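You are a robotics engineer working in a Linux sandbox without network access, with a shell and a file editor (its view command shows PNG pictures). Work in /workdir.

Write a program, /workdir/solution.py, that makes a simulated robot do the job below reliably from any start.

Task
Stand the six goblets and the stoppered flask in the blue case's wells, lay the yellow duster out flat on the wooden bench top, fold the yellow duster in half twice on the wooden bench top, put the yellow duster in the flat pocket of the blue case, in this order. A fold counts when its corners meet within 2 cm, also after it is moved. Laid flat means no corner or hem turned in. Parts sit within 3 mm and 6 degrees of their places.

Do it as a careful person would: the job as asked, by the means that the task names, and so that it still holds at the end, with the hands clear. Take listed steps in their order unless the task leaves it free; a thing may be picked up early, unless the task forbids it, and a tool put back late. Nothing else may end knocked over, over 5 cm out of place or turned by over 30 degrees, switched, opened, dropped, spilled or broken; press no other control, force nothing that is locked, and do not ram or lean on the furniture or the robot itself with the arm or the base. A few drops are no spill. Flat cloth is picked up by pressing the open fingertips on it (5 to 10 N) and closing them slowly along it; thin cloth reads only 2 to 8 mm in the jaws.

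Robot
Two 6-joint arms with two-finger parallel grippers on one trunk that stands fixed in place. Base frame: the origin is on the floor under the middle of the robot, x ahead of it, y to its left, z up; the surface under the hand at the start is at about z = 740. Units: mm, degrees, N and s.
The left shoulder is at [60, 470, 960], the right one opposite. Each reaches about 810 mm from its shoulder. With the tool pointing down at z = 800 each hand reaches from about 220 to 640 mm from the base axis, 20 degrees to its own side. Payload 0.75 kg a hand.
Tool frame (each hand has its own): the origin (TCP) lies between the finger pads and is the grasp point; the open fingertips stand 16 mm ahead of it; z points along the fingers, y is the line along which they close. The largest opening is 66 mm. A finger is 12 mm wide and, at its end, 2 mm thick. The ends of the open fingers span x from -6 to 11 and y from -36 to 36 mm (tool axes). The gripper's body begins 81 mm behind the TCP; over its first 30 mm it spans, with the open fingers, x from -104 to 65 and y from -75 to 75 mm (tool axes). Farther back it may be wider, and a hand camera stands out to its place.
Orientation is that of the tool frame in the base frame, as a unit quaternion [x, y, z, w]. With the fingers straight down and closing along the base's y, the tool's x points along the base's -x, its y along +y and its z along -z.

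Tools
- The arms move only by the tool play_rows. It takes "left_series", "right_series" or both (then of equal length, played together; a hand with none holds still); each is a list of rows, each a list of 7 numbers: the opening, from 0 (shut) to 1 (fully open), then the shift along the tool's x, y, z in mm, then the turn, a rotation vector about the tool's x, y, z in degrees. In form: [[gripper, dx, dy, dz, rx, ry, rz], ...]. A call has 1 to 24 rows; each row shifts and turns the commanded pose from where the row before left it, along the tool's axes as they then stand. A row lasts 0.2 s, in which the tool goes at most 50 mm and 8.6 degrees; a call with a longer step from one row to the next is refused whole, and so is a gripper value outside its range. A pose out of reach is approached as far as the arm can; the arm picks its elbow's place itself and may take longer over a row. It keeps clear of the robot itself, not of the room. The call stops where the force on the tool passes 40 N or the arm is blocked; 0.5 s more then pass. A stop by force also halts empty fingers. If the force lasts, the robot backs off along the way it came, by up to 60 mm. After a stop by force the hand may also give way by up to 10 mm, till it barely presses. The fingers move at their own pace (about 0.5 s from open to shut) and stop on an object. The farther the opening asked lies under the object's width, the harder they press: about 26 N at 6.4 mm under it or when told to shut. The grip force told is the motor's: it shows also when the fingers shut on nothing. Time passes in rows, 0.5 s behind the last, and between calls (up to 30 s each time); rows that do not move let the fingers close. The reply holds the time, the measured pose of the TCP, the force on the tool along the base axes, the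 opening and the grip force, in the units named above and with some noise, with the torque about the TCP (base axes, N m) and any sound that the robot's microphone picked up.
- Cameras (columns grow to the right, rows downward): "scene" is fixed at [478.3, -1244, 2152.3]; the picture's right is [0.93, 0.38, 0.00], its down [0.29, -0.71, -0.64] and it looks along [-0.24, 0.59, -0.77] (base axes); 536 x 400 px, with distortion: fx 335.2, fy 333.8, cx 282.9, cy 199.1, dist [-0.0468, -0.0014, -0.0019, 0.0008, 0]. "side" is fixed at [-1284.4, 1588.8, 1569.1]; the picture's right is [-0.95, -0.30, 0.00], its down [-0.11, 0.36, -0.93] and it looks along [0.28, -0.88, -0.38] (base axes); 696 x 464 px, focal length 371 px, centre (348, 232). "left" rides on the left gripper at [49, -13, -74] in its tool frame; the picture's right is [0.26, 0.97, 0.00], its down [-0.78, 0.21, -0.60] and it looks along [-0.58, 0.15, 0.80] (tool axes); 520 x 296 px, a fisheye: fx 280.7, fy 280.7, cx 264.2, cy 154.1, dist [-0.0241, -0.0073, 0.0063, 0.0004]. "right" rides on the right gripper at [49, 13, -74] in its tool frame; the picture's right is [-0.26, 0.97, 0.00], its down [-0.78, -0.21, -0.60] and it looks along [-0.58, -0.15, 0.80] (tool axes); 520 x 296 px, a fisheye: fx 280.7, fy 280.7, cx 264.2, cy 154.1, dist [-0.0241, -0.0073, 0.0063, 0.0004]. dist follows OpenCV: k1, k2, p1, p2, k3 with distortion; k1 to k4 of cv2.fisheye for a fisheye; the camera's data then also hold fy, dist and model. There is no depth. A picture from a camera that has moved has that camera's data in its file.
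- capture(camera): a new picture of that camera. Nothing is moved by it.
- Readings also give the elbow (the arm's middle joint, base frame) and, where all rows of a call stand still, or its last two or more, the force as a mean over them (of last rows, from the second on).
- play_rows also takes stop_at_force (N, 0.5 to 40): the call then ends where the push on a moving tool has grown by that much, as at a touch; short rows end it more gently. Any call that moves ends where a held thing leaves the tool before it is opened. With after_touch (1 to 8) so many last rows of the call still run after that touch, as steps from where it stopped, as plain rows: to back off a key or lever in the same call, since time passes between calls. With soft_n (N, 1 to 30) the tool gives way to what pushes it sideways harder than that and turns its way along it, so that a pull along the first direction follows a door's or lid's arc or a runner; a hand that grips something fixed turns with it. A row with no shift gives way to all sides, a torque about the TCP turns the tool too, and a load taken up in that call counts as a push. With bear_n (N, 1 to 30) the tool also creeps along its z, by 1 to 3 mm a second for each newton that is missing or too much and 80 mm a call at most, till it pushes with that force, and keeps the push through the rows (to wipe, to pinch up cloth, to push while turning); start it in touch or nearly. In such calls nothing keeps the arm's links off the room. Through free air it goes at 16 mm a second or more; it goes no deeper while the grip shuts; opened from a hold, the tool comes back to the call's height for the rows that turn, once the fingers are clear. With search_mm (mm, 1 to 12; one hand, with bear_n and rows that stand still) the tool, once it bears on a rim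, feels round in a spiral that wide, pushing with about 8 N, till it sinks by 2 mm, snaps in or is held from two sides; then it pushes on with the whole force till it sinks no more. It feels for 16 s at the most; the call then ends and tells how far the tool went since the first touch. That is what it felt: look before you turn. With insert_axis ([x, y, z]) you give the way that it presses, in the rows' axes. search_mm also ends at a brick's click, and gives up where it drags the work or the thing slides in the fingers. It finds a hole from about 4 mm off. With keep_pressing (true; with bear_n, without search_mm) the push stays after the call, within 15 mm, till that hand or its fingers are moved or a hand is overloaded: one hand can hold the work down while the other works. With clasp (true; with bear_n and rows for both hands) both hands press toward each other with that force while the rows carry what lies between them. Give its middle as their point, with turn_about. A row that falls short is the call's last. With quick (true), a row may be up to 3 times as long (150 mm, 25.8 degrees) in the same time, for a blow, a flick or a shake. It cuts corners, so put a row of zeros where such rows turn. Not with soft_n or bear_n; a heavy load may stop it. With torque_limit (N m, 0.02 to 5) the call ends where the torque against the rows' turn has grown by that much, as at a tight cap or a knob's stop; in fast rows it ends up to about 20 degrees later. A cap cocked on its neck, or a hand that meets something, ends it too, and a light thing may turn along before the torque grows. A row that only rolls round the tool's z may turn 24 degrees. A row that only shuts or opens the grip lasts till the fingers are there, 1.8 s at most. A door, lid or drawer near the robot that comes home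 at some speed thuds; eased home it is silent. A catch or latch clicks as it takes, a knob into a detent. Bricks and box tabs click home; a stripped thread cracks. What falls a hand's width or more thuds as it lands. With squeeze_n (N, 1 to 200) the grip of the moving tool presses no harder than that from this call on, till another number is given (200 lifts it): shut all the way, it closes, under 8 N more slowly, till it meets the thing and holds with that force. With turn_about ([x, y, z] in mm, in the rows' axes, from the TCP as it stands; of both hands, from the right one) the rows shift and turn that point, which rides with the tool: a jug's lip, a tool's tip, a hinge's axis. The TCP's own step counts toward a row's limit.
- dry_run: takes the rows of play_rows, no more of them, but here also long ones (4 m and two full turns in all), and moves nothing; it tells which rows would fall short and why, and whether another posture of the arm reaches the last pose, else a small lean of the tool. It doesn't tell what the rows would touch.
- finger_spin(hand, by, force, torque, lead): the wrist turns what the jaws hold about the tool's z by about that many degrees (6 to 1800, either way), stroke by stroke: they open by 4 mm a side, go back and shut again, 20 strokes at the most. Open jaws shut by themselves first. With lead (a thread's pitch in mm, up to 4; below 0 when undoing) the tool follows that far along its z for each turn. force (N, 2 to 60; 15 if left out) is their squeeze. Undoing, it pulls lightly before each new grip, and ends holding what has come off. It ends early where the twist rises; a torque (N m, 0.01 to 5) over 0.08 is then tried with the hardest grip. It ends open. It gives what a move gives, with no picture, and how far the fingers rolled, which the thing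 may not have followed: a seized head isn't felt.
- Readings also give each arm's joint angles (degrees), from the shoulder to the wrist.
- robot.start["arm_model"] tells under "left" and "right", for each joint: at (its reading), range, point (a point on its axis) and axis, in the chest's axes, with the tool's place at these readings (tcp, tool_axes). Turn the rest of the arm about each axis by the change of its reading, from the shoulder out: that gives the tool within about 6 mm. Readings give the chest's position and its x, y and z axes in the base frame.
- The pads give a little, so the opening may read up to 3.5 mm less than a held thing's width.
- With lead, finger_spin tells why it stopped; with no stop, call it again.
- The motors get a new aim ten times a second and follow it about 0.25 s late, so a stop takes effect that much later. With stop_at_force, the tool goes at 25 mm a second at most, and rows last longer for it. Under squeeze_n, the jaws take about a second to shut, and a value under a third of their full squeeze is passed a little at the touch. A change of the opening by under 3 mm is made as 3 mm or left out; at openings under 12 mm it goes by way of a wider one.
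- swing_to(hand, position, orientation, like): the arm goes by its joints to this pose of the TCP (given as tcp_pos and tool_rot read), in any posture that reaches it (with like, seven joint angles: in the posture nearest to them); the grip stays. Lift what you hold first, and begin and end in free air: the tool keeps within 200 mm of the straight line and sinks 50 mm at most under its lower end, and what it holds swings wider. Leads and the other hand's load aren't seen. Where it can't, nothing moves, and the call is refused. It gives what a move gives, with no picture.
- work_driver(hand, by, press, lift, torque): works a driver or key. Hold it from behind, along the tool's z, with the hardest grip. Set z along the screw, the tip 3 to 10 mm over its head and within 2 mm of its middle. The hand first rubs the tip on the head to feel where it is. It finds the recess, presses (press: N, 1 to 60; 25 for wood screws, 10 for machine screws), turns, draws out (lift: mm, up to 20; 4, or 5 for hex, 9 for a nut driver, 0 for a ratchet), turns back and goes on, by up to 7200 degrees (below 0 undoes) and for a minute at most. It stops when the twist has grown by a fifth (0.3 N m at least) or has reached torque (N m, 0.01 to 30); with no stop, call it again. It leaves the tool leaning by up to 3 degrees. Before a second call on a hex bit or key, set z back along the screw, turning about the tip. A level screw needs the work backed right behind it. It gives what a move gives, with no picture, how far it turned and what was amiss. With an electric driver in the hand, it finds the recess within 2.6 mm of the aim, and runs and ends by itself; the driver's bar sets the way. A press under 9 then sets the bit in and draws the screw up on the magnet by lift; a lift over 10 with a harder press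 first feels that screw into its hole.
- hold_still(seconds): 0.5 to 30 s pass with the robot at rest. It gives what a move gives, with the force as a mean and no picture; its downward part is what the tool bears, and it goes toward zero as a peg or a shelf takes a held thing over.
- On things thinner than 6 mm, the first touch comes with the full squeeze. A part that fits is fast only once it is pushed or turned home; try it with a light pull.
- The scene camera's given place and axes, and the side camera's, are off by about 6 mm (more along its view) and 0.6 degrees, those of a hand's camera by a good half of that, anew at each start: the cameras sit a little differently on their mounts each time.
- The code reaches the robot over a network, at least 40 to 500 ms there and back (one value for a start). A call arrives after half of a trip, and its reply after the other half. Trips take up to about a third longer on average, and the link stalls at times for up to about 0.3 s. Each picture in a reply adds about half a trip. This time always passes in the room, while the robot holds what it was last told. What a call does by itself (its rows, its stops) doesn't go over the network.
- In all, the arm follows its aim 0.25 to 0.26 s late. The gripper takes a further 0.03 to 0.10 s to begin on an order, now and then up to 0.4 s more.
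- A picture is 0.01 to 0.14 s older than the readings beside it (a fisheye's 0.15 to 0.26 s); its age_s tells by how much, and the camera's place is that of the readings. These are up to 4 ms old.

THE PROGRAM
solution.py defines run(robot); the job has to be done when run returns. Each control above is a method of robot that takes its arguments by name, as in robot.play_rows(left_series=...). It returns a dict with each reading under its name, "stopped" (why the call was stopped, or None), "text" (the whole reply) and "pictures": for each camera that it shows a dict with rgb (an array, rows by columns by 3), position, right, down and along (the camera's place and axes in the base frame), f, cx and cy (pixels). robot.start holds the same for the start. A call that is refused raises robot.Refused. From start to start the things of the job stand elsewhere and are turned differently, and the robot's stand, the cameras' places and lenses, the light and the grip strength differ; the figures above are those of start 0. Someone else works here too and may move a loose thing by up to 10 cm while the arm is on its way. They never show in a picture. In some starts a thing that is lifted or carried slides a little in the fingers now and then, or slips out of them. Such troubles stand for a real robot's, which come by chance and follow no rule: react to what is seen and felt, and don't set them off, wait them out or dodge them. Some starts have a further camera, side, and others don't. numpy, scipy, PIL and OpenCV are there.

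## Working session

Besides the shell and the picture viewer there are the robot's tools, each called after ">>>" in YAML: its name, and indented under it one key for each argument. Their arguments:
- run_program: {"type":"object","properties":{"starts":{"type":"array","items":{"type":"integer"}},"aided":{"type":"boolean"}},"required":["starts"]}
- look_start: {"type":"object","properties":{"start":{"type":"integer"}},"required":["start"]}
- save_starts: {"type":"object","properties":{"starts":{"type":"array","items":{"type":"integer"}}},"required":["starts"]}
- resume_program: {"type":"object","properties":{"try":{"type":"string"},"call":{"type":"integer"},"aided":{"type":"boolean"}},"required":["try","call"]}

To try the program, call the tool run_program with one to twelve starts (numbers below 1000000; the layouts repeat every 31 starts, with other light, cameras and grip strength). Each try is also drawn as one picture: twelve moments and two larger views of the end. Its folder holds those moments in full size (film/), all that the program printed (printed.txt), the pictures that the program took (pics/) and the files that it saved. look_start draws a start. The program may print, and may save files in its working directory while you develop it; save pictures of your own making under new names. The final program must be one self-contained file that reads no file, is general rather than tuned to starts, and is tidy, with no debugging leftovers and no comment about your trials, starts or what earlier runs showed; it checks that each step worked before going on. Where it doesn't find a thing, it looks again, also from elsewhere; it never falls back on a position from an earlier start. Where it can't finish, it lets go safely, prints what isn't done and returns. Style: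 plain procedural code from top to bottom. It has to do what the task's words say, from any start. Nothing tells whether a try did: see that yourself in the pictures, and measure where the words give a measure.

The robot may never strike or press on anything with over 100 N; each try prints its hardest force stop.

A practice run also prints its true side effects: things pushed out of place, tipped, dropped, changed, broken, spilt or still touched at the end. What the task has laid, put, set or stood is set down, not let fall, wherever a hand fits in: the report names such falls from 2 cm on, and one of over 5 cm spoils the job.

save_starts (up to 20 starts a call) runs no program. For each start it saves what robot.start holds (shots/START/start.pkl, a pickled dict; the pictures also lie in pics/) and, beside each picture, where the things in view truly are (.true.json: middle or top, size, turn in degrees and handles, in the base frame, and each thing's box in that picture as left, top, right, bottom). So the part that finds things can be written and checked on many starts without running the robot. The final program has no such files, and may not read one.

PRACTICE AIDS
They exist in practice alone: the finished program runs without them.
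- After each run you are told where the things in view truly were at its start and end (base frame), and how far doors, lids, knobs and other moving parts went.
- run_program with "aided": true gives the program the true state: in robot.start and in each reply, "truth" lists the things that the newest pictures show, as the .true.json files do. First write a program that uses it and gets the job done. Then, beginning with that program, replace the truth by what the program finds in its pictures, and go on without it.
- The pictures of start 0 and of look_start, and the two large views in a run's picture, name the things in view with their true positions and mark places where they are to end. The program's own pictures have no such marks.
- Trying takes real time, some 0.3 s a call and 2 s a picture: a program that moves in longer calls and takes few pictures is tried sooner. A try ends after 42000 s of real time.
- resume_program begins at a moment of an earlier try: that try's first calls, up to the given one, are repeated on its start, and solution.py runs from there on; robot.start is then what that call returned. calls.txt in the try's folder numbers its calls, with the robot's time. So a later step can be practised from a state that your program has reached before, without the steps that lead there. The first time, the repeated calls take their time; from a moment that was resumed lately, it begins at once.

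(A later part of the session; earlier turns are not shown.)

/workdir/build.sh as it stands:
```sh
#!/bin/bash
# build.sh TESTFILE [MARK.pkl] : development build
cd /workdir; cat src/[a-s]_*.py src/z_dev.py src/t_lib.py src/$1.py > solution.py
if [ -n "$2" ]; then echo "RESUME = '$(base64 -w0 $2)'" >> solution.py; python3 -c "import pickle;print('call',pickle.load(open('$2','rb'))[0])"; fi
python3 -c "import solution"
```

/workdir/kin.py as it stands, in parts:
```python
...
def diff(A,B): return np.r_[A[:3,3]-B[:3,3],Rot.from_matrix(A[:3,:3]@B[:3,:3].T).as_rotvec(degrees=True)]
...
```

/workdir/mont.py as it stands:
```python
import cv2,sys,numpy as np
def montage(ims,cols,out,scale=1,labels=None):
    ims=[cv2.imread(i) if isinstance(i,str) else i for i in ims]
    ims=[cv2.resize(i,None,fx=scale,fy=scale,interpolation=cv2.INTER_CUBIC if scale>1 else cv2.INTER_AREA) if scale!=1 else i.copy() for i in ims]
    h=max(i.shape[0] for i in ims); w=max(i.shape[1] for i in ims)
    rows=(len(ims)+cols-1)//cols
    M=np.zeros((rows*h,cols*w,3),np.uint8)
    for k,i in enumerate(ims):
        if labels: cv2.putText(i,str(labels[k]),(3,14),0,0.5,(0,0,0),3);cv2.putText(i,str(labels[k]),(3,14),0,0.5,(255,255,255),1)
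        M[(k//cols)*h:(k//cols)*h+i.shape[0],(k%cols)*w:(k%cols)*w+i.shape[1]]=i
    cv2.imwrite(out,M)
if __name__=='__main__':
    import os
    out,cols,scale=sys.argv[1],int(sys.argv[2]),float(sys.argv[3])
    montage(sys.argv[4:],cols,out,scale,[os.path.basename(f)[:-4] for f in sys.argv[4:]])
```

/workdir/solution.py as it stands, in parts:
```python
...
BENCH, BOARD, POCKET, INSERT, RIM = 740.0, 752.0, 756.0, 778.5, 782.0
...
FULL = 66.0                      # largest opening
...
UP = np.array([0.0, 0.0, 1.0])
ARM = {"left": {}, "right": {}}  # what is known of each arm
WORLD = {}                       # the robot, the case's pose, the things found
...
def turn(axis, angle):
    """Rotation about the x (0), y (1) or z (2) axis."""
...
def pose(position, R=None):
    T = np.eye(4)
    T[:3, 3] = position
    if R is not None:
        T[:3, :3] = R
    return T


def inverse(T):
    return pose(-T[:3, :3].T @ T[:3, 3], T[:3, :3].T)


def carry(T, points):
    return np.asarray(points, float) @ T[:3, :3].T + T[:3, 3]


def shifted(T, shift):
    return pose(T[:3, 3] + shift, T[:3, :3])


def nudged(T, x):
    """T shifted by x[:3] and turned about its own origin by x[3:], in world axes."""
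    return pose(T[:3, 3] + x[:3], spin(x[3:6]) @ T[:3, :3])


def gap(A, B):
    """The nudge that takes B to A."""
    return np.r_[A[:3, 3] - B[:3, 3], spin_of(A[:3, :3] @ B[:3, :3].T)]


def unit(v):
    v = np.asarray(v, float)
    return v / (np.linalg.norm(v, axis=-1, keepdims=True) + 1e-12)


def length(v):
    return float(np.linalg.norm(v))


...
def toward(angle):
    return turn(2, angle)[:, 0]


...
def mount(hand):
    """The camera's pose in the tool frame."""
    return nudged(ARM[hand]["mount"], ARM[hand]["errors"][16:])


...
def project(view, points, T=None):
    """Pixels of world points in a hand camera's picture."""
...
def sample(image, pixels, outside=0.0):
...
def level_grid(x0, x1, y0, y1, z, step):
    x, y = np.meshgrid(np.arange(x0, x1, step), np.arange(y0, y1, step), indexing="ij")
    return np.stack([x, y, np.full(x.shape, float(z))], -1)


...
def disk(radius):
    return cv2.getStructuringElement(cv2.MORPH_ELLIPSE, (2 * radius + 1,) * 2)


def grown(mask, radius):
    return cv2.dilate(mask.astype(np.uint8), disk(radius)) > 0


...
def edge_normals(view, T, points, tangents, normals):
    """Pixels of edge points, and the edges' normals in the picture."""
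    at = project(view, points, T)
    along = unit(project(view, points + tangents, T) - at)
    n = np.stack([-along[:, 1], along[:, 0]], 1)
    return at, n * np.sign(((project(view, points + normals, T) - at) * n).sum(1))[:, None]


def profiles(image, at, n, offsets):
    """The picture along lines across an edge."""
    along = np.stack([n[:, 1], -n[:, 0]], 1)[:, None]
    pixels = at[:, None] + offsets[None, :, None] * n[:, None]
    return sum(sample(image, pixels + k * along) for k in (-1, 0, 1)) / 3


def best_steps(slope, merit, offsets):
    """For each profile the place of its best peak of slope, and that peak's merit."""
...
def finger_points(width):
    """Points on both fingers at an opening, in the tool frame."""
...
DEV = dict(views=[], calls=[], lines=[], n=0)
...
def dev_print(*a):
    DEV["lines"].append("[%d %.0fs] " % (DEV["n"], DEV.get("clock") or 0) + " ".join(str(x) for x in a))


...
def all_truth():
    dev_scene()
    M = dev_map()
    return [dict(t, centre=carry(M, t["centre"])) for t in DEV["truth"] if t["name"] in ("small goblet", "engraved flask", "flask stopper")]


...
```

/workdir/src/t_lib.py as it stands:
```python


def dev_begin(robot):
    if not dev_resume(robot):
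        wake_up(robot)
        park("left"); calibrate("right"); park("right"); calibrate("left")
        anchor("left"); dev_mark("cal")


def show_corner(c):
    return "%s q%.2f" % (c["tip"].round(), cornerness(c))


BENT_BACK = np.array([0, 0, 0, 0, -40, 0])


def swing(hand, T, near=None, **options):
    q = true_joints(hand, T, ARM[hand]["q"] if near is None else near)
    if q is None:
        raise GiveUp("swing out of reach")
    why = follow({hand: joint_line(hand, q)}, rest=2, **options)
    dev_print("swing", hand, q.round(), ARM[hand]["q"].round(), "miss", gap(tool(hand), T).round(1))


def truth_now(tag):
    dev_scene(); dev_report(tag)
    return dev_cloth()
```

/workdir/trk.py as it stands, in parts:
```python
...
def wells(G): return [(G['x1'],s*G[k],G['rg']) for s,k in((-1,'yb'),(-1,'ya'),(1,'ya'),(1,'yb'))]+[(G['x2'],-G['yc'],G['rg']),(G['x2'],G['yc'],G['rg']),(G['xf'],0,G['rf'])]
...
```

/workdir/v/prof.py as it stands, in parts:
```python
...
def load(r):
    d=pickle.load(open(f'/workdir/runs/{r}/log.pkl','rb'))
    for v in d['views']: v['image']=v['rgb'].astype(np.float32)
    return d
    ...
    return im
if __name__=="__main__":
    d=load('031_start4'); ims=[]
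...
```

View /workdir/v/a.png

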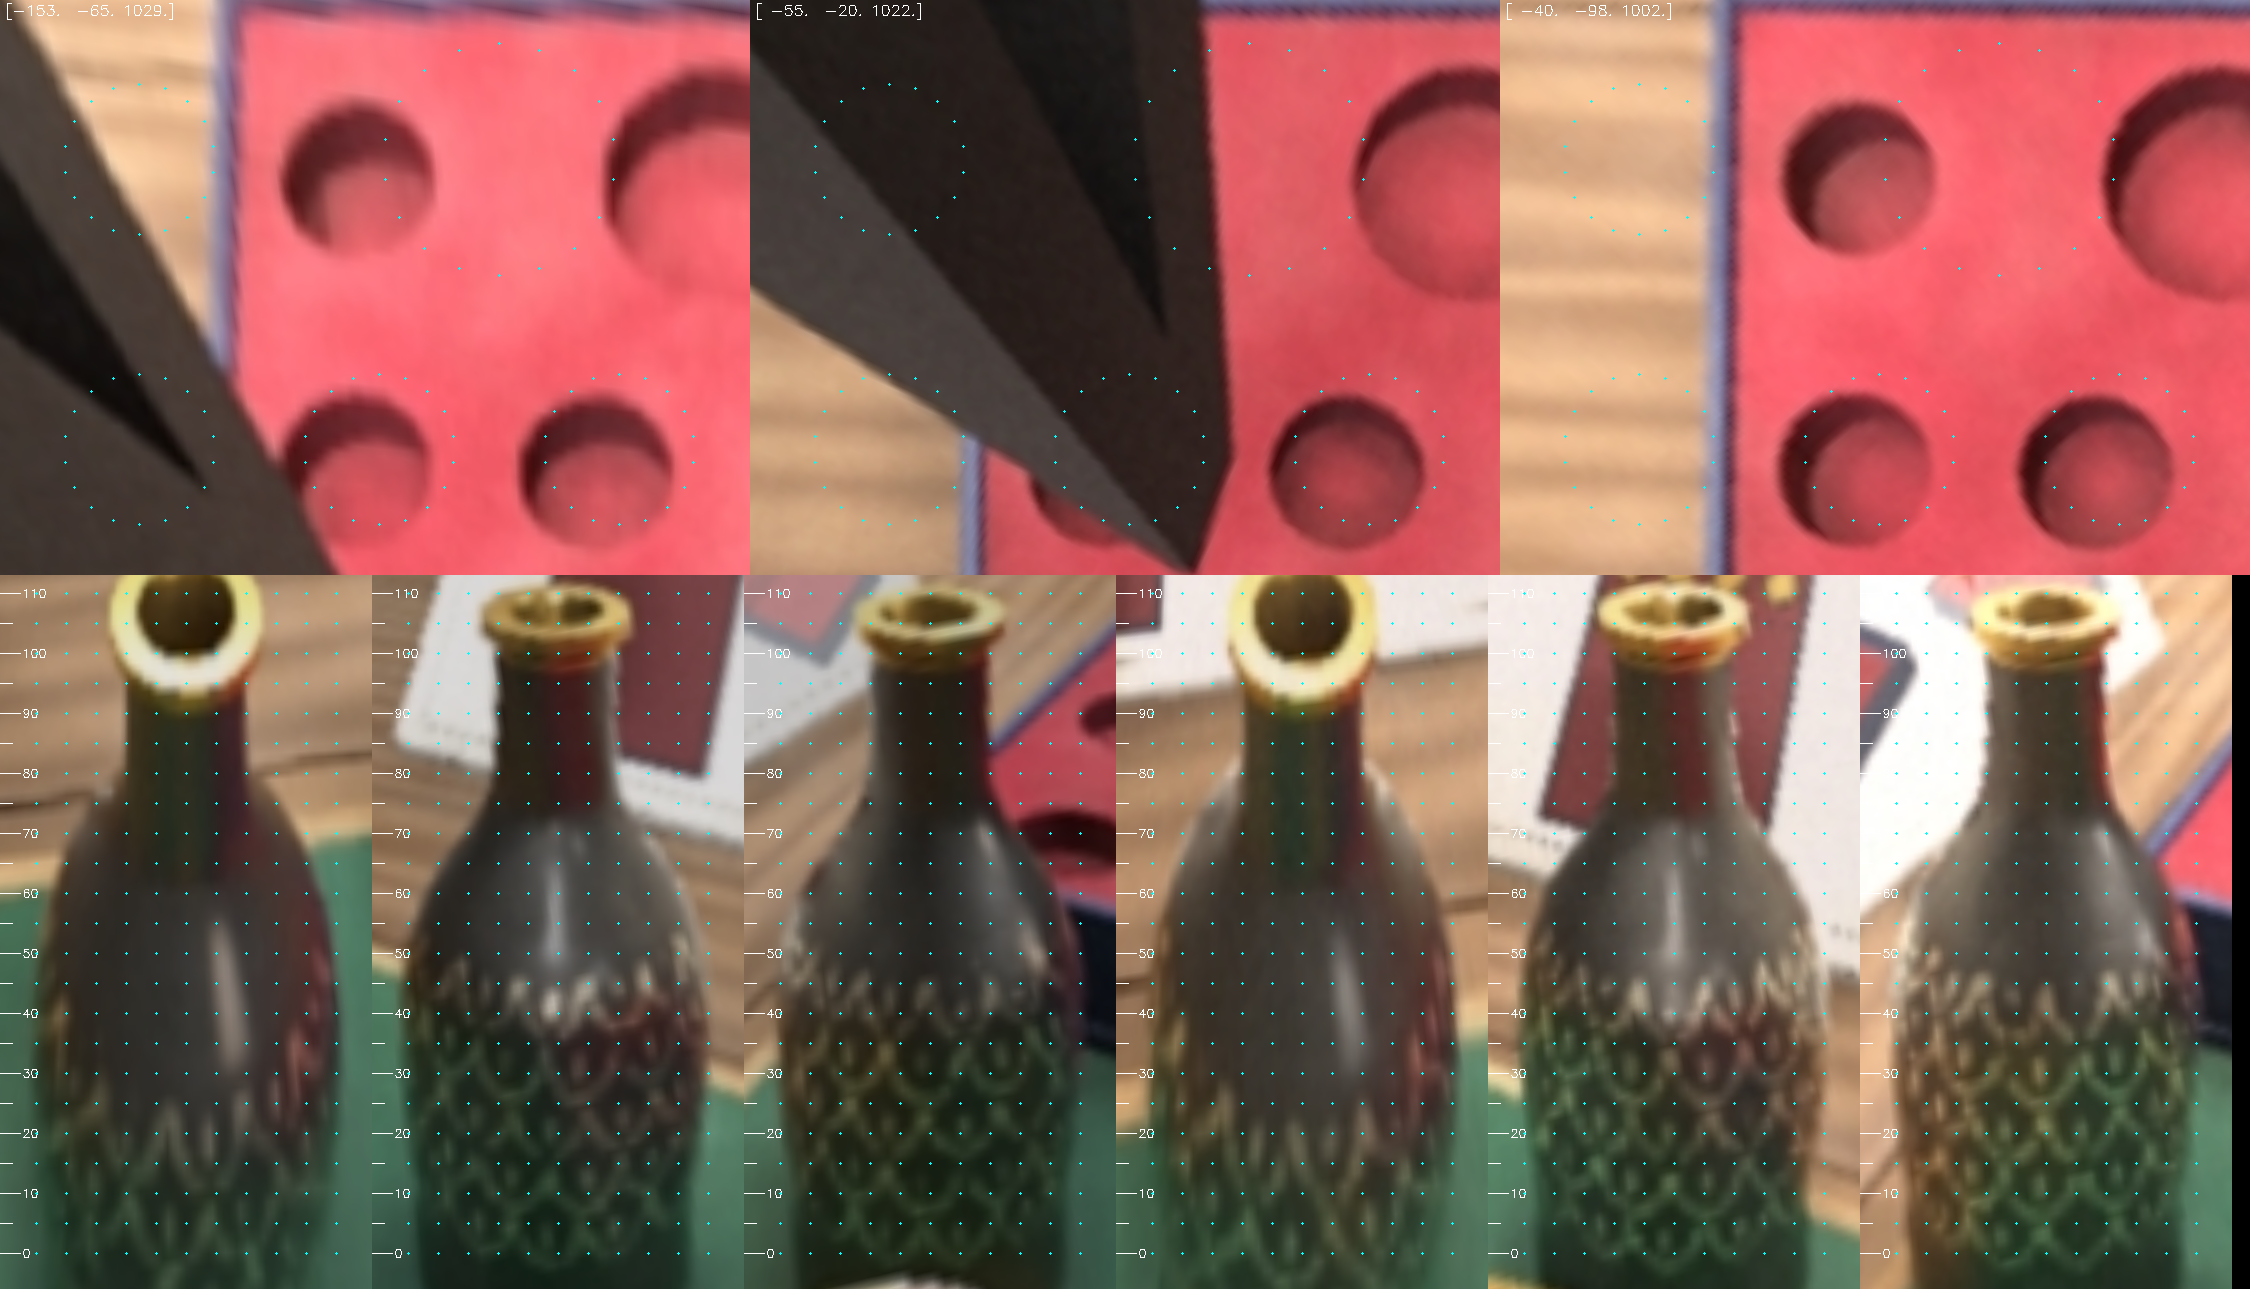

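```bash
cd /workdir
cat > v/gold.py <<'EOF'
from prof import *
def goldness(view):
    r, g, b = np.moveaxis(cv2.GaussianBlur(view["image"], (0, 0), 0.6) + 6, -1, 0)
    hue = np.log(g / b) - 0.5 * np.log(r / g)
    wood = (np.abs(hue - 0.2) < 0.2) & (r > 1.1 * g) & (g > 1.1 * b) & (g > 60) & (r < 255)
    base = np.median(hue[wood]) if wood.sum() > 500 else 0.2
    print(round(base,2),end=' ')
    return np.clip((hue - base - 0.15) / 0.25, 0, 1) * (r > 0.97 * g) * (r > 45)
ims=[]
for r,ids in (('031_start19',(7,10,11)),('031_start18',(7,10,11)),('031_start2',(7,10,11)),('031_start27',(7,10,12))):
    d=load(r)
    for i in ids:
        v=d['views'][i]; g=goldness(v)
        ims.append(np.vstack([v['rgb'][:200,:,::-1],np.repeat((g[:200]*255).astype(np.uint8)[...,None],3,2)]))
montage(ims,4,'/workdir/v/a.png',0.95,['']*len(ims))
EOF
cd v && python3 gold.py
```

```text
0.15 0.14 0.15 0.13 0.15 0.17 0.15 0.15 0.15 0.17 0.17 0.15 
```

View /workdir/v/a.png

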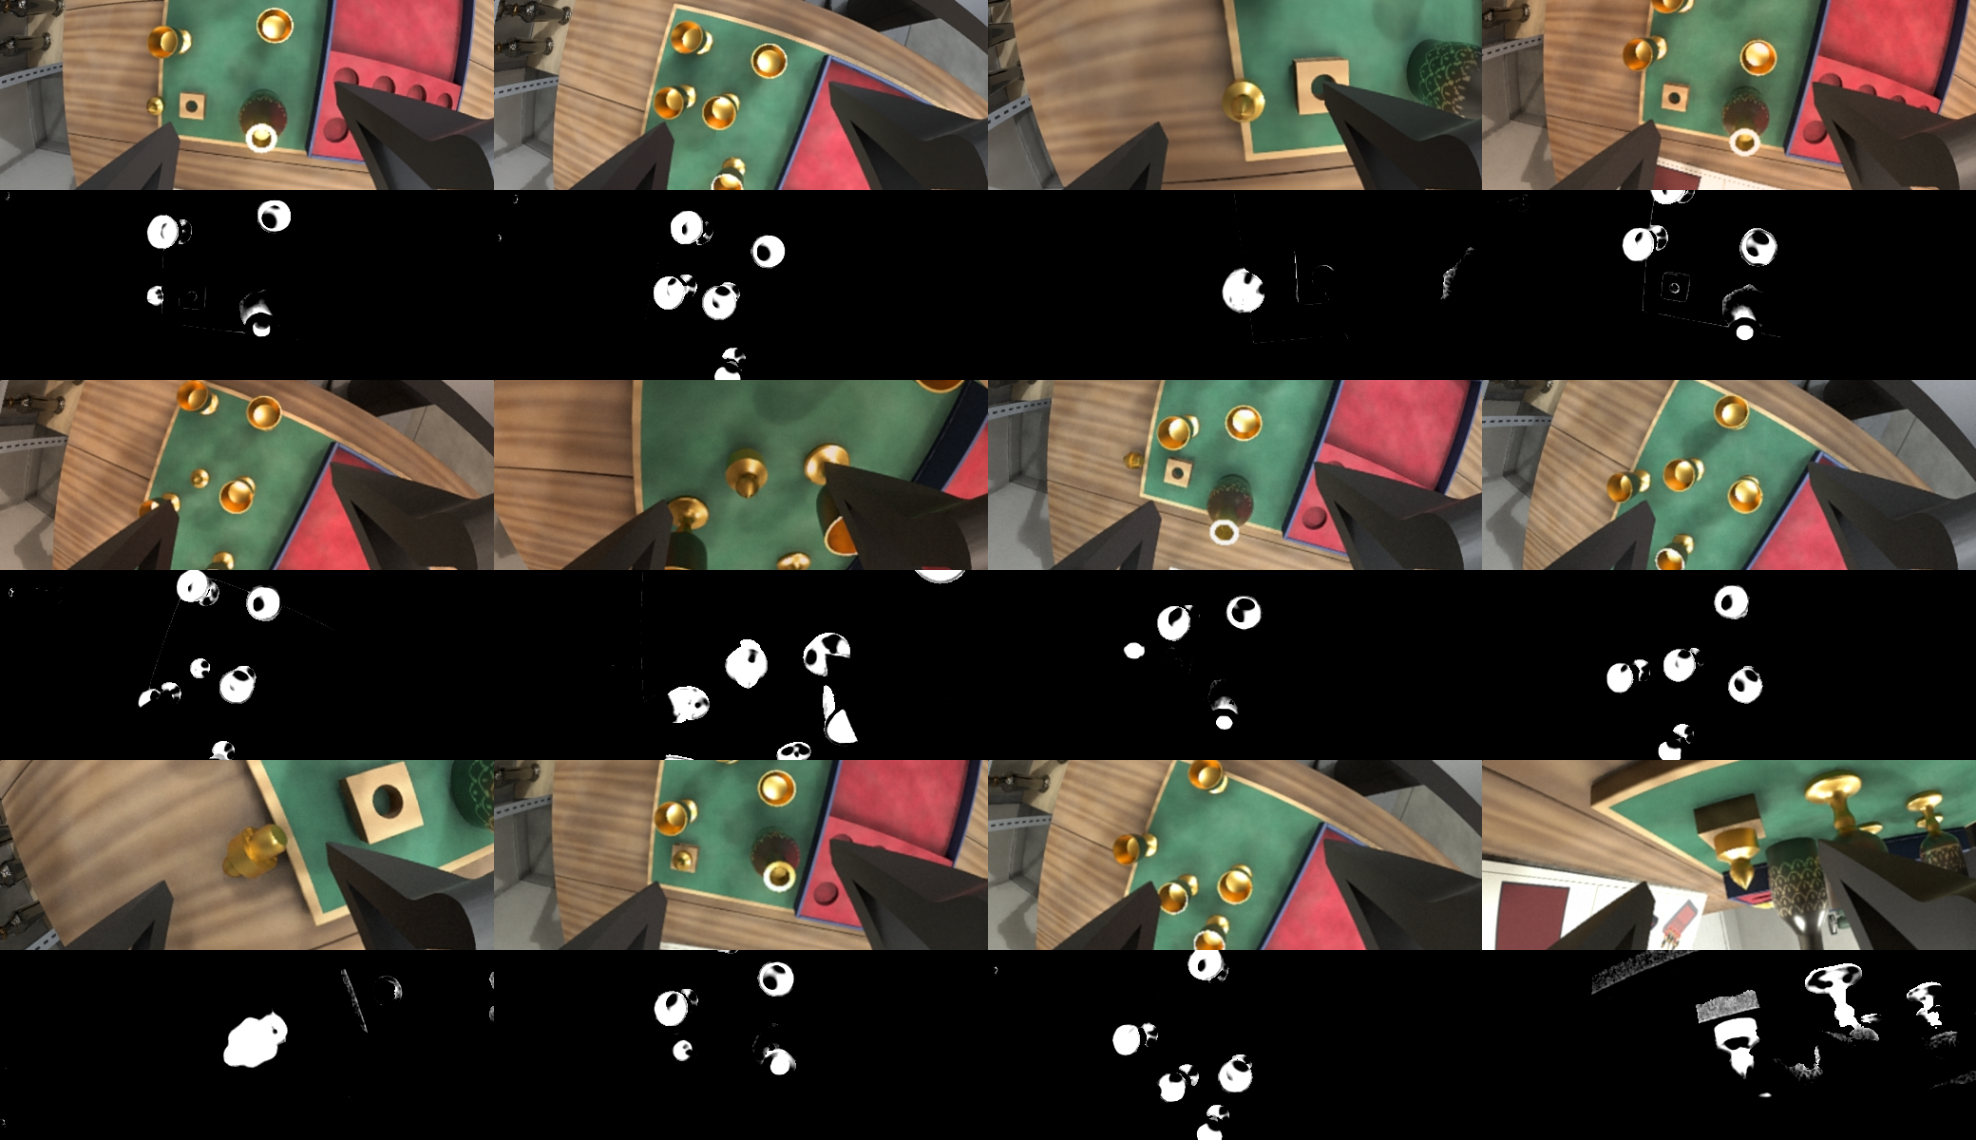

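```bash
cd /workdir && cat > src/g_set_see.py <<'EOF'


# ---------------------------------------------------------------- seeing the goblets, the flask and its stopper

# Each thing's outline from foot to top: height, radius, and 1 where the band from there on is brass.
SHAPES = dict(
    goblet=np.array([(0, 0, 1), (0, 14.9, 1), (3.5, 14.9, 1), (6.5, 7.5, 1), (10, 4.2, 1), (14, 3.8, 1), (20, 5, 1),
                     (23, 4.2, 1), (27, 7.5, 0), (29.5, 12, 0), (35, 15.2, 0), (45, 16.4, 0), (60, 16.9, 1), (60, 0, 1)]),
    flask=np.array([(0, 0, 0), (0, 22.5, 0), (20, 24.3, 0), (40, 25.4, 0), (50, 24.5, 0), (58, 22, 0), (65, 18, 0),
                    (72, 13, 0), (78, 10.3, 0), (90, 9.6, 0), (102, 10, 1), (104, 12.3, 1), (107, 12.3, 1), (107, 0, 1)]),
    stopper=np.array([(0, 0, 1), (0, 5.3, 1), (3, 6.6, 1), (12, 6.7, 1), (12, 11, 1), (23, 11, 1), (24.5, 6.5, 1),
                      (27, 4.8, 1), (31, 5.6, 1), (35, 3.8, 1), (39.3, 0, 1)]))
HEIGHT = {kind: shape[-1, 0] for kind, shape in SHAPES.items()}
RADIUS = {kind: shape[:, 1].max() for kind, shape in SHAPES.items()}
WELL_FLOOR = 771.0
BLOCK = (115, -243)              # the stopper's wooden block, in the case's frame


def brassiness(view):
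    """1 where a pixel shows brass or a glint on it, else 0; nan where the fingers may be."""
    if "brass" not in view:
        r, g, b = np.moveaxis(cv2.GaussianBlur(view["image"], (0, 0), 0.6) + 6, -1, 0)
        golden = np.clip((np.log(g / b) - 0.5 * np.log(r / g) - 0.31) / 0.25, 0, 1) * np.clip((r - 62) / 25, 0, 1)
        glint = np.clip((g - 195) / 20, 0, 1) * np.clip((1.17 - r / g) / 0.05, 0, 1)
        view["brass"] = np.where(finger_shadow(view), np.nan, np.maximum(golden, glint) * (r > 0.95 * g)).astype(np.float32)
    return view["brass"]


def paint(mask, view, points):
    """Mark what a convex body covers in a picture."""
    pixels = np.clip(project(view, points), -2000, 2000)
    cv2.fillConvexPoly(mask, cv2.convexHull(np.rint(pixels).astype(np.int32)), 1)


def finger_shadow(view):
    mask = np.zeros(view["rgb"].shape[:2], np.uint8)
    if view["width"] < FULL - 3:
        points = finger_points(view["width"])
        for side in (points[:, 1] > 0, points[:, 1] < 0):
            paint(mask, view, carry(view["T"] @ inverse(mount(view["hand"])), points[side]))
    return grown(mask, 3) | ARM[view["hand"]]["fingers"]


def thing_shadow(view, things):
    """The pixels that these things cover."""
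    mask = np.zeros(view["rgb"].shape[:2], np.uint8)
    ring = np.array([toward(a) for a in range(0, 360, 20)])
    for thing in things:
        rings = [carry(thing["T"], h * UP + (r + 1.5) * ring) for h, r, _ in SHAPES[thing["kind"]]]
        for lower, upper in zip(rings, rings[1:]):
            paint(mask, view, np.vstack([lower, upper]))
    return grown(mask, 2)


def thing_edges(kind, eye):
    """A thing's outline and mouth as seen from `eye` (its own frame): points, tangents, normals, brass or not."""
    h, r, brass = SHAPES[kind].T
    dh, dr, off, side = np.diff(h), np.diff(r), np.hypot(eye[0], eye[1]) + 1e-6, np.arctan2(eye[1], eye[0])
    found = []
    for i in range(len(dh)):
        steps = int(np.hypot(dh[i], dr[i]) / 2 + 1)
        for t in (np.arange(steps) + 0.5) / steps if dh[i] > 0 else ():
            hi, ri = h[i] + t * dh[i], r[i] + t * dr[i]
            cosine = (ri + dr[i] / dh[i] * (eye[2] - hi)) / off
            if abs(cosine) < 1:
                found += [(hi, ri, s * np.arccos(cosine), dr[i], 0, dh[i], brass[i]) for s in (-1, 1)]
        if i and dh[i - 1] * dr[i] < dr[i - 1] * dh[i]:
            angles = np.linspace(0, 2 * np.pi, int(np.pi * r[i]), endpoint=False)
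            below, above = (dh[k] * (off * np.cos(angles) - r[i]) > dr[k] * (eye[2] - h[i]) for k in (i - 1, i))
            edge = (below != above) | (above & (brass[i] > brass[i - 1]))
            found += [(h[i], r[i], a, 0, 1, 0, brass[i] if up else brass[i - 1]) for a, up in zip(angles[edge], above[edge])]
    hi, ri, angle, outward, round_, upward, golden = np.array(found).T
    normals = np.stack([np.cos(angle + side), np.sin(angle + side), 0 * angle], 1)
    points = ri[:, None] * normals + hi[:, None] * UP
    tangents = unit(outward[:, None] * normals + round_[:, None] * np.cross(UP, normals) + upward[:, None] * UP)
    reach = np.r_[-np.arange(1, 45, 1.5), np.arange(1, 45, 1.5)]
    ray = (points + 0.7 * normals)[:, None] + reach[:, None] * unit(eye - points)[:, None]
    hit = np.hypot(ray[..., 0], ray[..., 1]) < np.interp(ray[..., 2], h, r, left=-1, right=-1)
    alike = brass[np.clip(np.searchsorted(h, ray[..., 2]) - 1, 0, None)] == golden[:, None]
    first_behind = np.argmax(hit & (reach < 0), axis=1)
    rows = np.arange(len(points))
    seen = ~np.any(hit & (reach > 0), axis=1) & ~(hit & alike)[rows, first_behind]
    return points[seen], tangents[seen], normals[seen], golden[seen] > 0


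def edges_in_view(view, kind, T):
    """A thing's edge points (its own frame), their pixels, their normals in the picture, and which are brass."""
    camera = inverse(T) @ view["T"]
    points, tangents, normals, golden = thing_edges(kind, camera[:3, 3])
    return (points, *edge_normals(view, camera, points, tangents, normals), golden)


def pixels_a_mm(view, point):
    return view["f"] / length(view["T"][:3, 3] - point)


def find_thing_edges(view, kind, T, reach):
    """Look for a thing's edges within `reach` mm: points, where they show, normals, weights; how many should show."""
    points, at, n, golden = edges_in_view(view, kind, T)
    brass = view.get("free", brassiness(view))
    use = ~np.isnan(sample(brass, at + 2 * n, np.nan) + sample(brass, at - 2 * n, np.nan))
    points, at, n, golden = points[use], at[use], n[use], golden[use]
    if not len(points):
        return points, at, n, np.zeros(0), 0
    reach = np.ceil(max(reach * pixels_a_mm(view, middle_of(kind, T)), 2))
    offsets = np.arange(-reach - 2, reach + 2.1, 0.5)
    colours = profiles(view["image"], at, n, offsets)
    gold = np.nan_to_num(profiles(brass, at, n, offsets), nan=0.5)
    slope = 2 * np.linalg.norm(gaussian_filter1d(colours, 1.3, axis=1, order=1), axis=-1)[:, 4:-4]
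    inner, outer = colours[:, :-8].max(-1), colours[:, 8:].max(-1)
    likely = np.where(golden[:, None], np.maximum(gold[:, :-8], gold[:, 1:-7]) - gold[:, 8:] - 0.3,
                      np.clip((outer - inner) / 30, 0, 0.7) * (inner < 125) * (gold[:, 8:] < 0.5))
    shift, merit = best_steps(slope, np.sqrt(slope) * np.maximum(likely, 0), offsets[4:-4])
    good = merit > 0.5
    return points[good], (at + shift[:, None] * n)[good], n[good], np.where(golden, 1.0, 0.3)[good], np.where(golden, 1.0, 0.3).sum()


def middle_of(kind, T):
    return carry(T, HEIGHT[kind] / 2 * UP)


def fit_thing(views, kind, guess, spread, reach=4.0):
    """Fit a thing's pose to its edges, within `spread` (mm, degrees) of a guess; with the share of edges that fit."""
    centre = pose(HEIGHT[kind] / 2 * UP)
    prior, M, share = np.diag(np.asarray(spread, float) ** -2), guess @ centre, 0.0
    for within in [mm for mm in (reach, reach / 2) if mm > 1.6] + [1.5, 1.0]:
        edges = [(view, *find_thing_edges(view, kind, M @ inverse(centre), within)) for view in views]
        expected = sum(edge[-1] for edge in edges)
        edges = [(view, points - centre[:3, 3], *rest) for view, points, *rest in edges if len(points)]
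        if expected < 12 or not edges:
            return guess, 0.0

        def misses(pose_):
            return np.concatenate([((found - project(view, carry(pose_, points))) * n).sum(1) / pixels_a_mm(view, M[:3, 3])
                                   for view, points, found, n, _, _ in edges])

        weights = np.concatenate([edge[4] for edge in edges])
        pixel = np.concatenate([np.full(len(points), 1 / pixels_a_mm(view, M[:3, 3])) for view, points, *_ in edges])
        J = np.stack([(misses(M) - misses(nudged(M, 0.01 * e))) / 0.01 for e in np.eye(6)], 1)
        scale = np.maximum(0.25 + 0.3 * pixel, within / 3.5)
        for _ in range(6):
            miss = misses(M)
            w = weights / (1 + (miss / scale) ** 2) / (2 * scale) ** 2
            M = nudged(M, np.linalg.solve(J.T @ (w[:, None] * J) + prior, J.T @ (w * miss) + prior @ gap(guess @ centre, M)))
        share = float(weights[np.abs(misses(M)) < 0.4 + 0.6 * pixel].sum() / expected)
    return M @ inverse(centre), share


def support(spot):
    """The height of what lies under a spot."""
    x, y, _ = carry(inverse(WORLD["case"]), [spot[0], spot[1], 0])
    if abs(x) < 155 and abs(y) < 100:
        return POCKET if x < 30 else INSERT
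    return BOARD if abs(x) < 166 and -294 < y < 108 else BENCH


def standing(spot, level=None):
    return pose([spot[0], spot[1], support(spot) if level is None else level])


UPRIGHT = (5, 5, 0.3, 0.3, 0.3, 0.3)


def brass_spots(views, level, radius):
    """The places on a level where all pictures show a patch of brass that wide, the best first."""
    grid = carry(WORLD["case"], level_grid(-215, 290, -430, 110, level, 2.0))
    kernel = disk(int(radius / 2)).astype(np.float32)
    total, count = np.zeros(grid.shape[:2]), np.zeros(grid.shape[:2])
    for view in views:
        seen = sample(view.get("free", brassiness(view)), project(view, grid), np.nan)
        known = cv2.filter2D(np.float32(~np.isnan(seen)), -1, kernel / kernel.sum())
        total += cv2.filter2D(np.nan_to_num(seen), -1, kernel / kernel.sum())
        count += known
    score = np.float32(total / (count + 0.3))
    peaks = np.argwhere((score > 0.3) & (score == cv2.dilate(score, disk(9))))
    return [grid[i, j] for i, j in sorted(peaks, key=lambda p: -score[p[0], p[1]])][:16]


def leave_out(views, things):
    """From now on, pay no heed to the pixels of these things in the pictures."""
    for view in views:
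        view["free"] = np.where(thing_shadow(view, things), np.nan, brassiness(view)).astype(np.float32)


def resting_poses(kind, spot):
    """The ways a thing can lie, or the stopper stand, with its brass about a spot."""
    level = support(spot)
    rests = dict(goblet=[(88, 8, 15.2)], stopper=[(90, 19, 11), (117, 19, 11)])[kind]
    poses = [pose([spot[0], spot[1], level + height], turn(2, yaw) @ turn(1, tilt)) @ pose(-along * UP)
             for tilt, along, height in rests for yaw in range(0, 360, 15)]
    if kind == "stopper":
        in_block = length((spot - carry(WORLD["case"], [*BLOCK, 0]))[:2]) < 12
        poses.append(standing(spot, level + 2 * in_block))
    return poses


def match_thing(views, kind, poses, reach=12.0):
    """Of these poses, shifted along the bench, the one whose brass outline suits the pictures best."""
    shifts = level_grid(-reach, reach + 1, -reach, reach + 1, 0, 1.5).reshape(-1, 3)
    best = (0.0, None)
    for T in poses:
        total, count = np.zeros(len(shifts)), np.zeros(len(shifts))
        for view in views:
            _, at, n, golden = edges_in_view(view, kind, T)
            middle = middle_of(kind, T)
            moved = at[golden] + (project(view, middle + shifts) - project(view, middle))[:, None]
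            step = max(1.4 * pixels_a_mm(view, middle), 1.5) * n[golden]
            brass = view.get("free", brassiness(view))
            contrast = sample(brass, moved - step, np.nan) - sample(brass, moved + step, np.nan)
            total += np.nansum(contrast, axis=1)
            count += (~np.isnan(contrast)).sum(1)
        score = total / (count + 8)
        best = max(best, (score.max(), shifted(T, shifts[score.argmax()])), key=lambda entry: entry[0])
    return best


def find_standing(views):
    """The goblets and the flask that stand outside the wells."""
    things = []
    for kind, level, radius in (("goblet", BOARD + 56, 16), ("flask", BOARD + 103, 12)):
        for spot in brass_spots(views, level, radius):
            T, share = fit_thing(views, kind, standing(spot), UPRIGHT, 7.0)
            dev_print(" ", kind, spot.round(), T[:3, 3].round(1), round(share, 2))  #DEV
            if share > 0.45 and all(length((T - other["T"])[:2, 3]) > 25 for other in things):
                things.append(dict(kind=kind, T=T, share=share))
    return things
EOF
./build.sh t_views; cat > v/t1.py <<'EOF'
from prof import *
import solution as S, glob
def setup(r):
    d=load(r)
    for h in ARM: ARM[h].update(d['arm'][h])
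    WORLD.update(d['world']); return d
def draw(v,things,s=1):
    im=cv2.resize(v['rgb'][:,:,::-1],None,fx=s,fy=s,interpolation=cv2.INTER_CUBIC).copy()
    for t in things:
        _,at,n,g=edges_in_view(v,t['kind'],t['T'])
        for p,k in zip(at,g): cv2.circle(im,tuple(np.rint((p+.5)*s-.5).astype(int)),0 if s<2 else 1,(255,0,0) if k else (255,255,0),-1)
    return im
KIND={'small goblet':'goblet','engraved flask':'flask','flask stopper':'stopper'}
if __name__=="__main__":
  for r in sorted(glob.glob('/workdir/runs/031*')):
    r=r.split('/')[-1]; d=setup(r); V=[v for v in d['views'] if v.get('tag')=='survey']
    DEV['lines'].clear(); t0=time.time()
    th=find_standing(V); dt=time.time()-t0
    out=[]
    for t in d['extra']:
        if t.get('late') and not t['tilt'] and 'stop' not in t['name']:
            c=[x for x in th if x['kind']==KIND[t['name']] and length((x['T'][:3,3]-t['centre'])[:2])<10]
            out.append("%s %.2f"%((c[0]['T'][:2,3]-t['centre'][:2]).round(1),c[0]['share']) if c else 'MISS')
    print(r,len(th),'%.1fs'%dt,out); print('    rejected',sorted([float(l.split()[-1]) for l in DEV['lines'] if float(l.split()[-1])<=.45])[::-1][:6])
EOF
cd v; python3 t1.py
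```

```text
031_start10 1 1.1s ['MISS', 'MISS', '[ 0.7 -0. ] 0.50', 'MISS', 'MISS', 'MISS', 'MISS']
    rejected [0.21, 0.2, 0.2, 0.19, 0.14, 0.09]
031_start14 0 1.2s ['MISS', 'MISS', 'MISS', 'MISS', 'MISS', 'MISS', 'MISS']
    rejected [0.16, 0.07, 0.07, 0.07, 0.07, 0.07]
031_start18 3 1.2s ['[-0.1 -1. ] 0.61', '[-0.  0.] 0.55', 'MISS', 'MISS', 'MISS', '[ 0.4 -1. ] 0.52', 'MISS']
    rejected [0.12, 0.1, 0.1, 0.09, 0.09, 0.09]
031_start19 5 1.2s ['[0.7 0.3] 0.58', '[0.2 0. ] 0.69', 'MISS', '[ 0.8 -0. ] 0.60', '[-0.2 -0.4] 0.59', '[ 0.5 -0. ] 0.55', 'MISS']
    rejected [0.11, 0.11, 0.11, 0.1, 0.09, 0.09]
031_start2 2 1.1s ['[ 0.3 -0.7] 0.49', 'MISS', 'MISS', 'MISS', 'MISS', '[ 0.5 -0.4] 0.53', 'MISS']
    rejected [0.13, 0.11, 0.11, 0.08, 0.08, 0.08]
031_start27 0 1.1s ['MISS', 'MISS', 'MISS', 'MISS', 'MISS', 'MISS', 'MISS']
    rejected [0.1, 0.1, 0.1, 0.06, 0.06, 0.06]
031_start4 0 1.2s ['MISS', 'MISS', 'MISS', 'MISS', 'MISS', 'MISS']
    rejected [0.12, 0.07, 0.06, 0.06, 0.06, 0.06]
031_start7 2 1.0s ['MISS', 'MISS', 'MISS', '[ 0.7 -0.7] 0.51', '[-0.  -0.4] 0.52', 'MISS']
    rejected [0.11, 0.1, 0.09, 0.09, 0.06, 0.06]
```

```bash
cd /workdir/v && cat > t2.py <<'EOF'
from t1 import *
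d=setup('031_start4'); V=[v for v in d['views'] if v.get('tag')=='survey']
th=find_standing(V); print("\n".join(DEV['lines']))
T=[dict(kind=KIND[t['name']],T=pose(t['centre'],turn(2,t['yaw'])@turn(0,t['tilt']))@pose(-t['size'][2]/2*UP)) for t in d['extra'] if t.get('late')]
print([t['T'][:3,3].round() for t in T])
ims=[draw(v,T,2) for v in (V[0],V[3],d['views'][11],d['views'][13])]
montage(ims,2,'/workdir/v/a.png',0.95,['']*len(ims))
EOF
python3 t2.py
```

```text
[0 0s]   goblet [ 728. -223.  808.] [ 725.1 -225.8  740. ] 0.07
[0 0s]   goblet [ 730. -223.  808.] [ 726.1 -225.8  740. ] 0.05
[0 0s]   goblet [ 732. -221.  808.] [ 730.3 -223.6  740. ] 0.04
[0 0s]   goblet [ 734. -221.  808.] [ 739.8 -217.2  740. ] 0.06
[0 0s]   goblet [ 736. -219.  808.] [ 740.  -217.1  740. ] 0.06
[0 0s]   goblet [ 738. -219.  808.] [ 740.  -217.2  740. ] 0.06
[0 0s]   goblet [ 740. -219.  808.] [ 740.3 -217.2  740. ] 0.06
[0 0s]   goblet [ 742. -219.  808.] [ 740.7 -217.1  740. ] 0.06
[0 0s]   goblet [ 744. -219.  808.] [ 742.3 -217.4  740. ] 0.06
[0 0s]   goblet [ 744. -217.  808.] [ 742.1 -217.2  740. ] 0.06
[0 0s]   goblet [ 746. -219.  808.] [ 744.  -218.9  740. ] 0.05
[0 0s]   goblet [ 746. -217.  808.] [ 743.4 -217.4  740. ] 0.06
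[0 0s]   goblet [ 731. -327.  808.] [ 726.6 -326.1  740. ] 0.12
[0 0s]   goblet [ 662. -108.  808.] [ 665.6 -109.2  740. ] 0.05
[0 0s]   goblet [ 662. -106.  808.] [ 665.9 -105.1  740. ] 0.05
[0 0s]   goblet [ 662. -104.  808.] [ 665.6 -103.   740. ] 0.05
[0 0s]   flask [ 724. -227.  855.] [ 723.4 -229.2  740. ] 0.04
[0 0s]   flask [ 726. -227.  855.] [ 728.  -229.4  740. ] 0.04
[0 0s]   flask [ 728. -227.  855.] [ 729.1 -229.3  740. ] 0.04
[0 0s]   flask [ 728. -225.  855.] [ 729.3 -229.3  740. ] 0.04
[0 0s]   flask [ 730. -227.  855.] [ 730.1 -229.3  740. ] 0.04
[0 0s]   flask [ 730. -225.  855.] [ 730.1 -229.2  740. ] 0.04
[0 0s]   flask [ 732. -227.  855.] [ 731.1 -229.3  740. ] 0.04
[0 0s]   flask [ 732. -225.  855.] [ 731.3 -229.3  740. ] 0.04
[0 0s]   flask [ 732. -223.  855.] [ 731.2 -229.2  740. ] 0.04
[0 0s]   flask [ 734. -227.  855.] [ 733.4 -229.4  740. ] 0.03
[0 0s]   flask [ 734. -225.  855.] [ 733.3 -229.3  740. ] 0.03
[0 0s]   flask [ 734. -223.  855.] [ 733.5 -229.3  740. ] 0.03
[0 0s]   flask [ 734. -221.  855.] [ 733.8 -221.1  740. ] 0.0
[0 0s]   flask [ 736. -227.  855.] [ 736.2 -229.4  740. ] 0.04
[0 0s]   flask [ 736. -225.  855.] [ 735.9 -229.4  740. ] 0.04
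[0 0s]   flask [ 736. -223.  855.] [ 735.9 -229.4  740. ] 0.04
[array([ 307., -259.,  752.]), array([ 316., -330.,  752.]), array([ 509., -199.,  752.]), array([ 423., -309.,  752.]), array([ 455., -251.,  752.]), array([ 564., -363.,  756.]), array([ 599., -219.,  752.]), array([ 499., -366.,  751.])]
```

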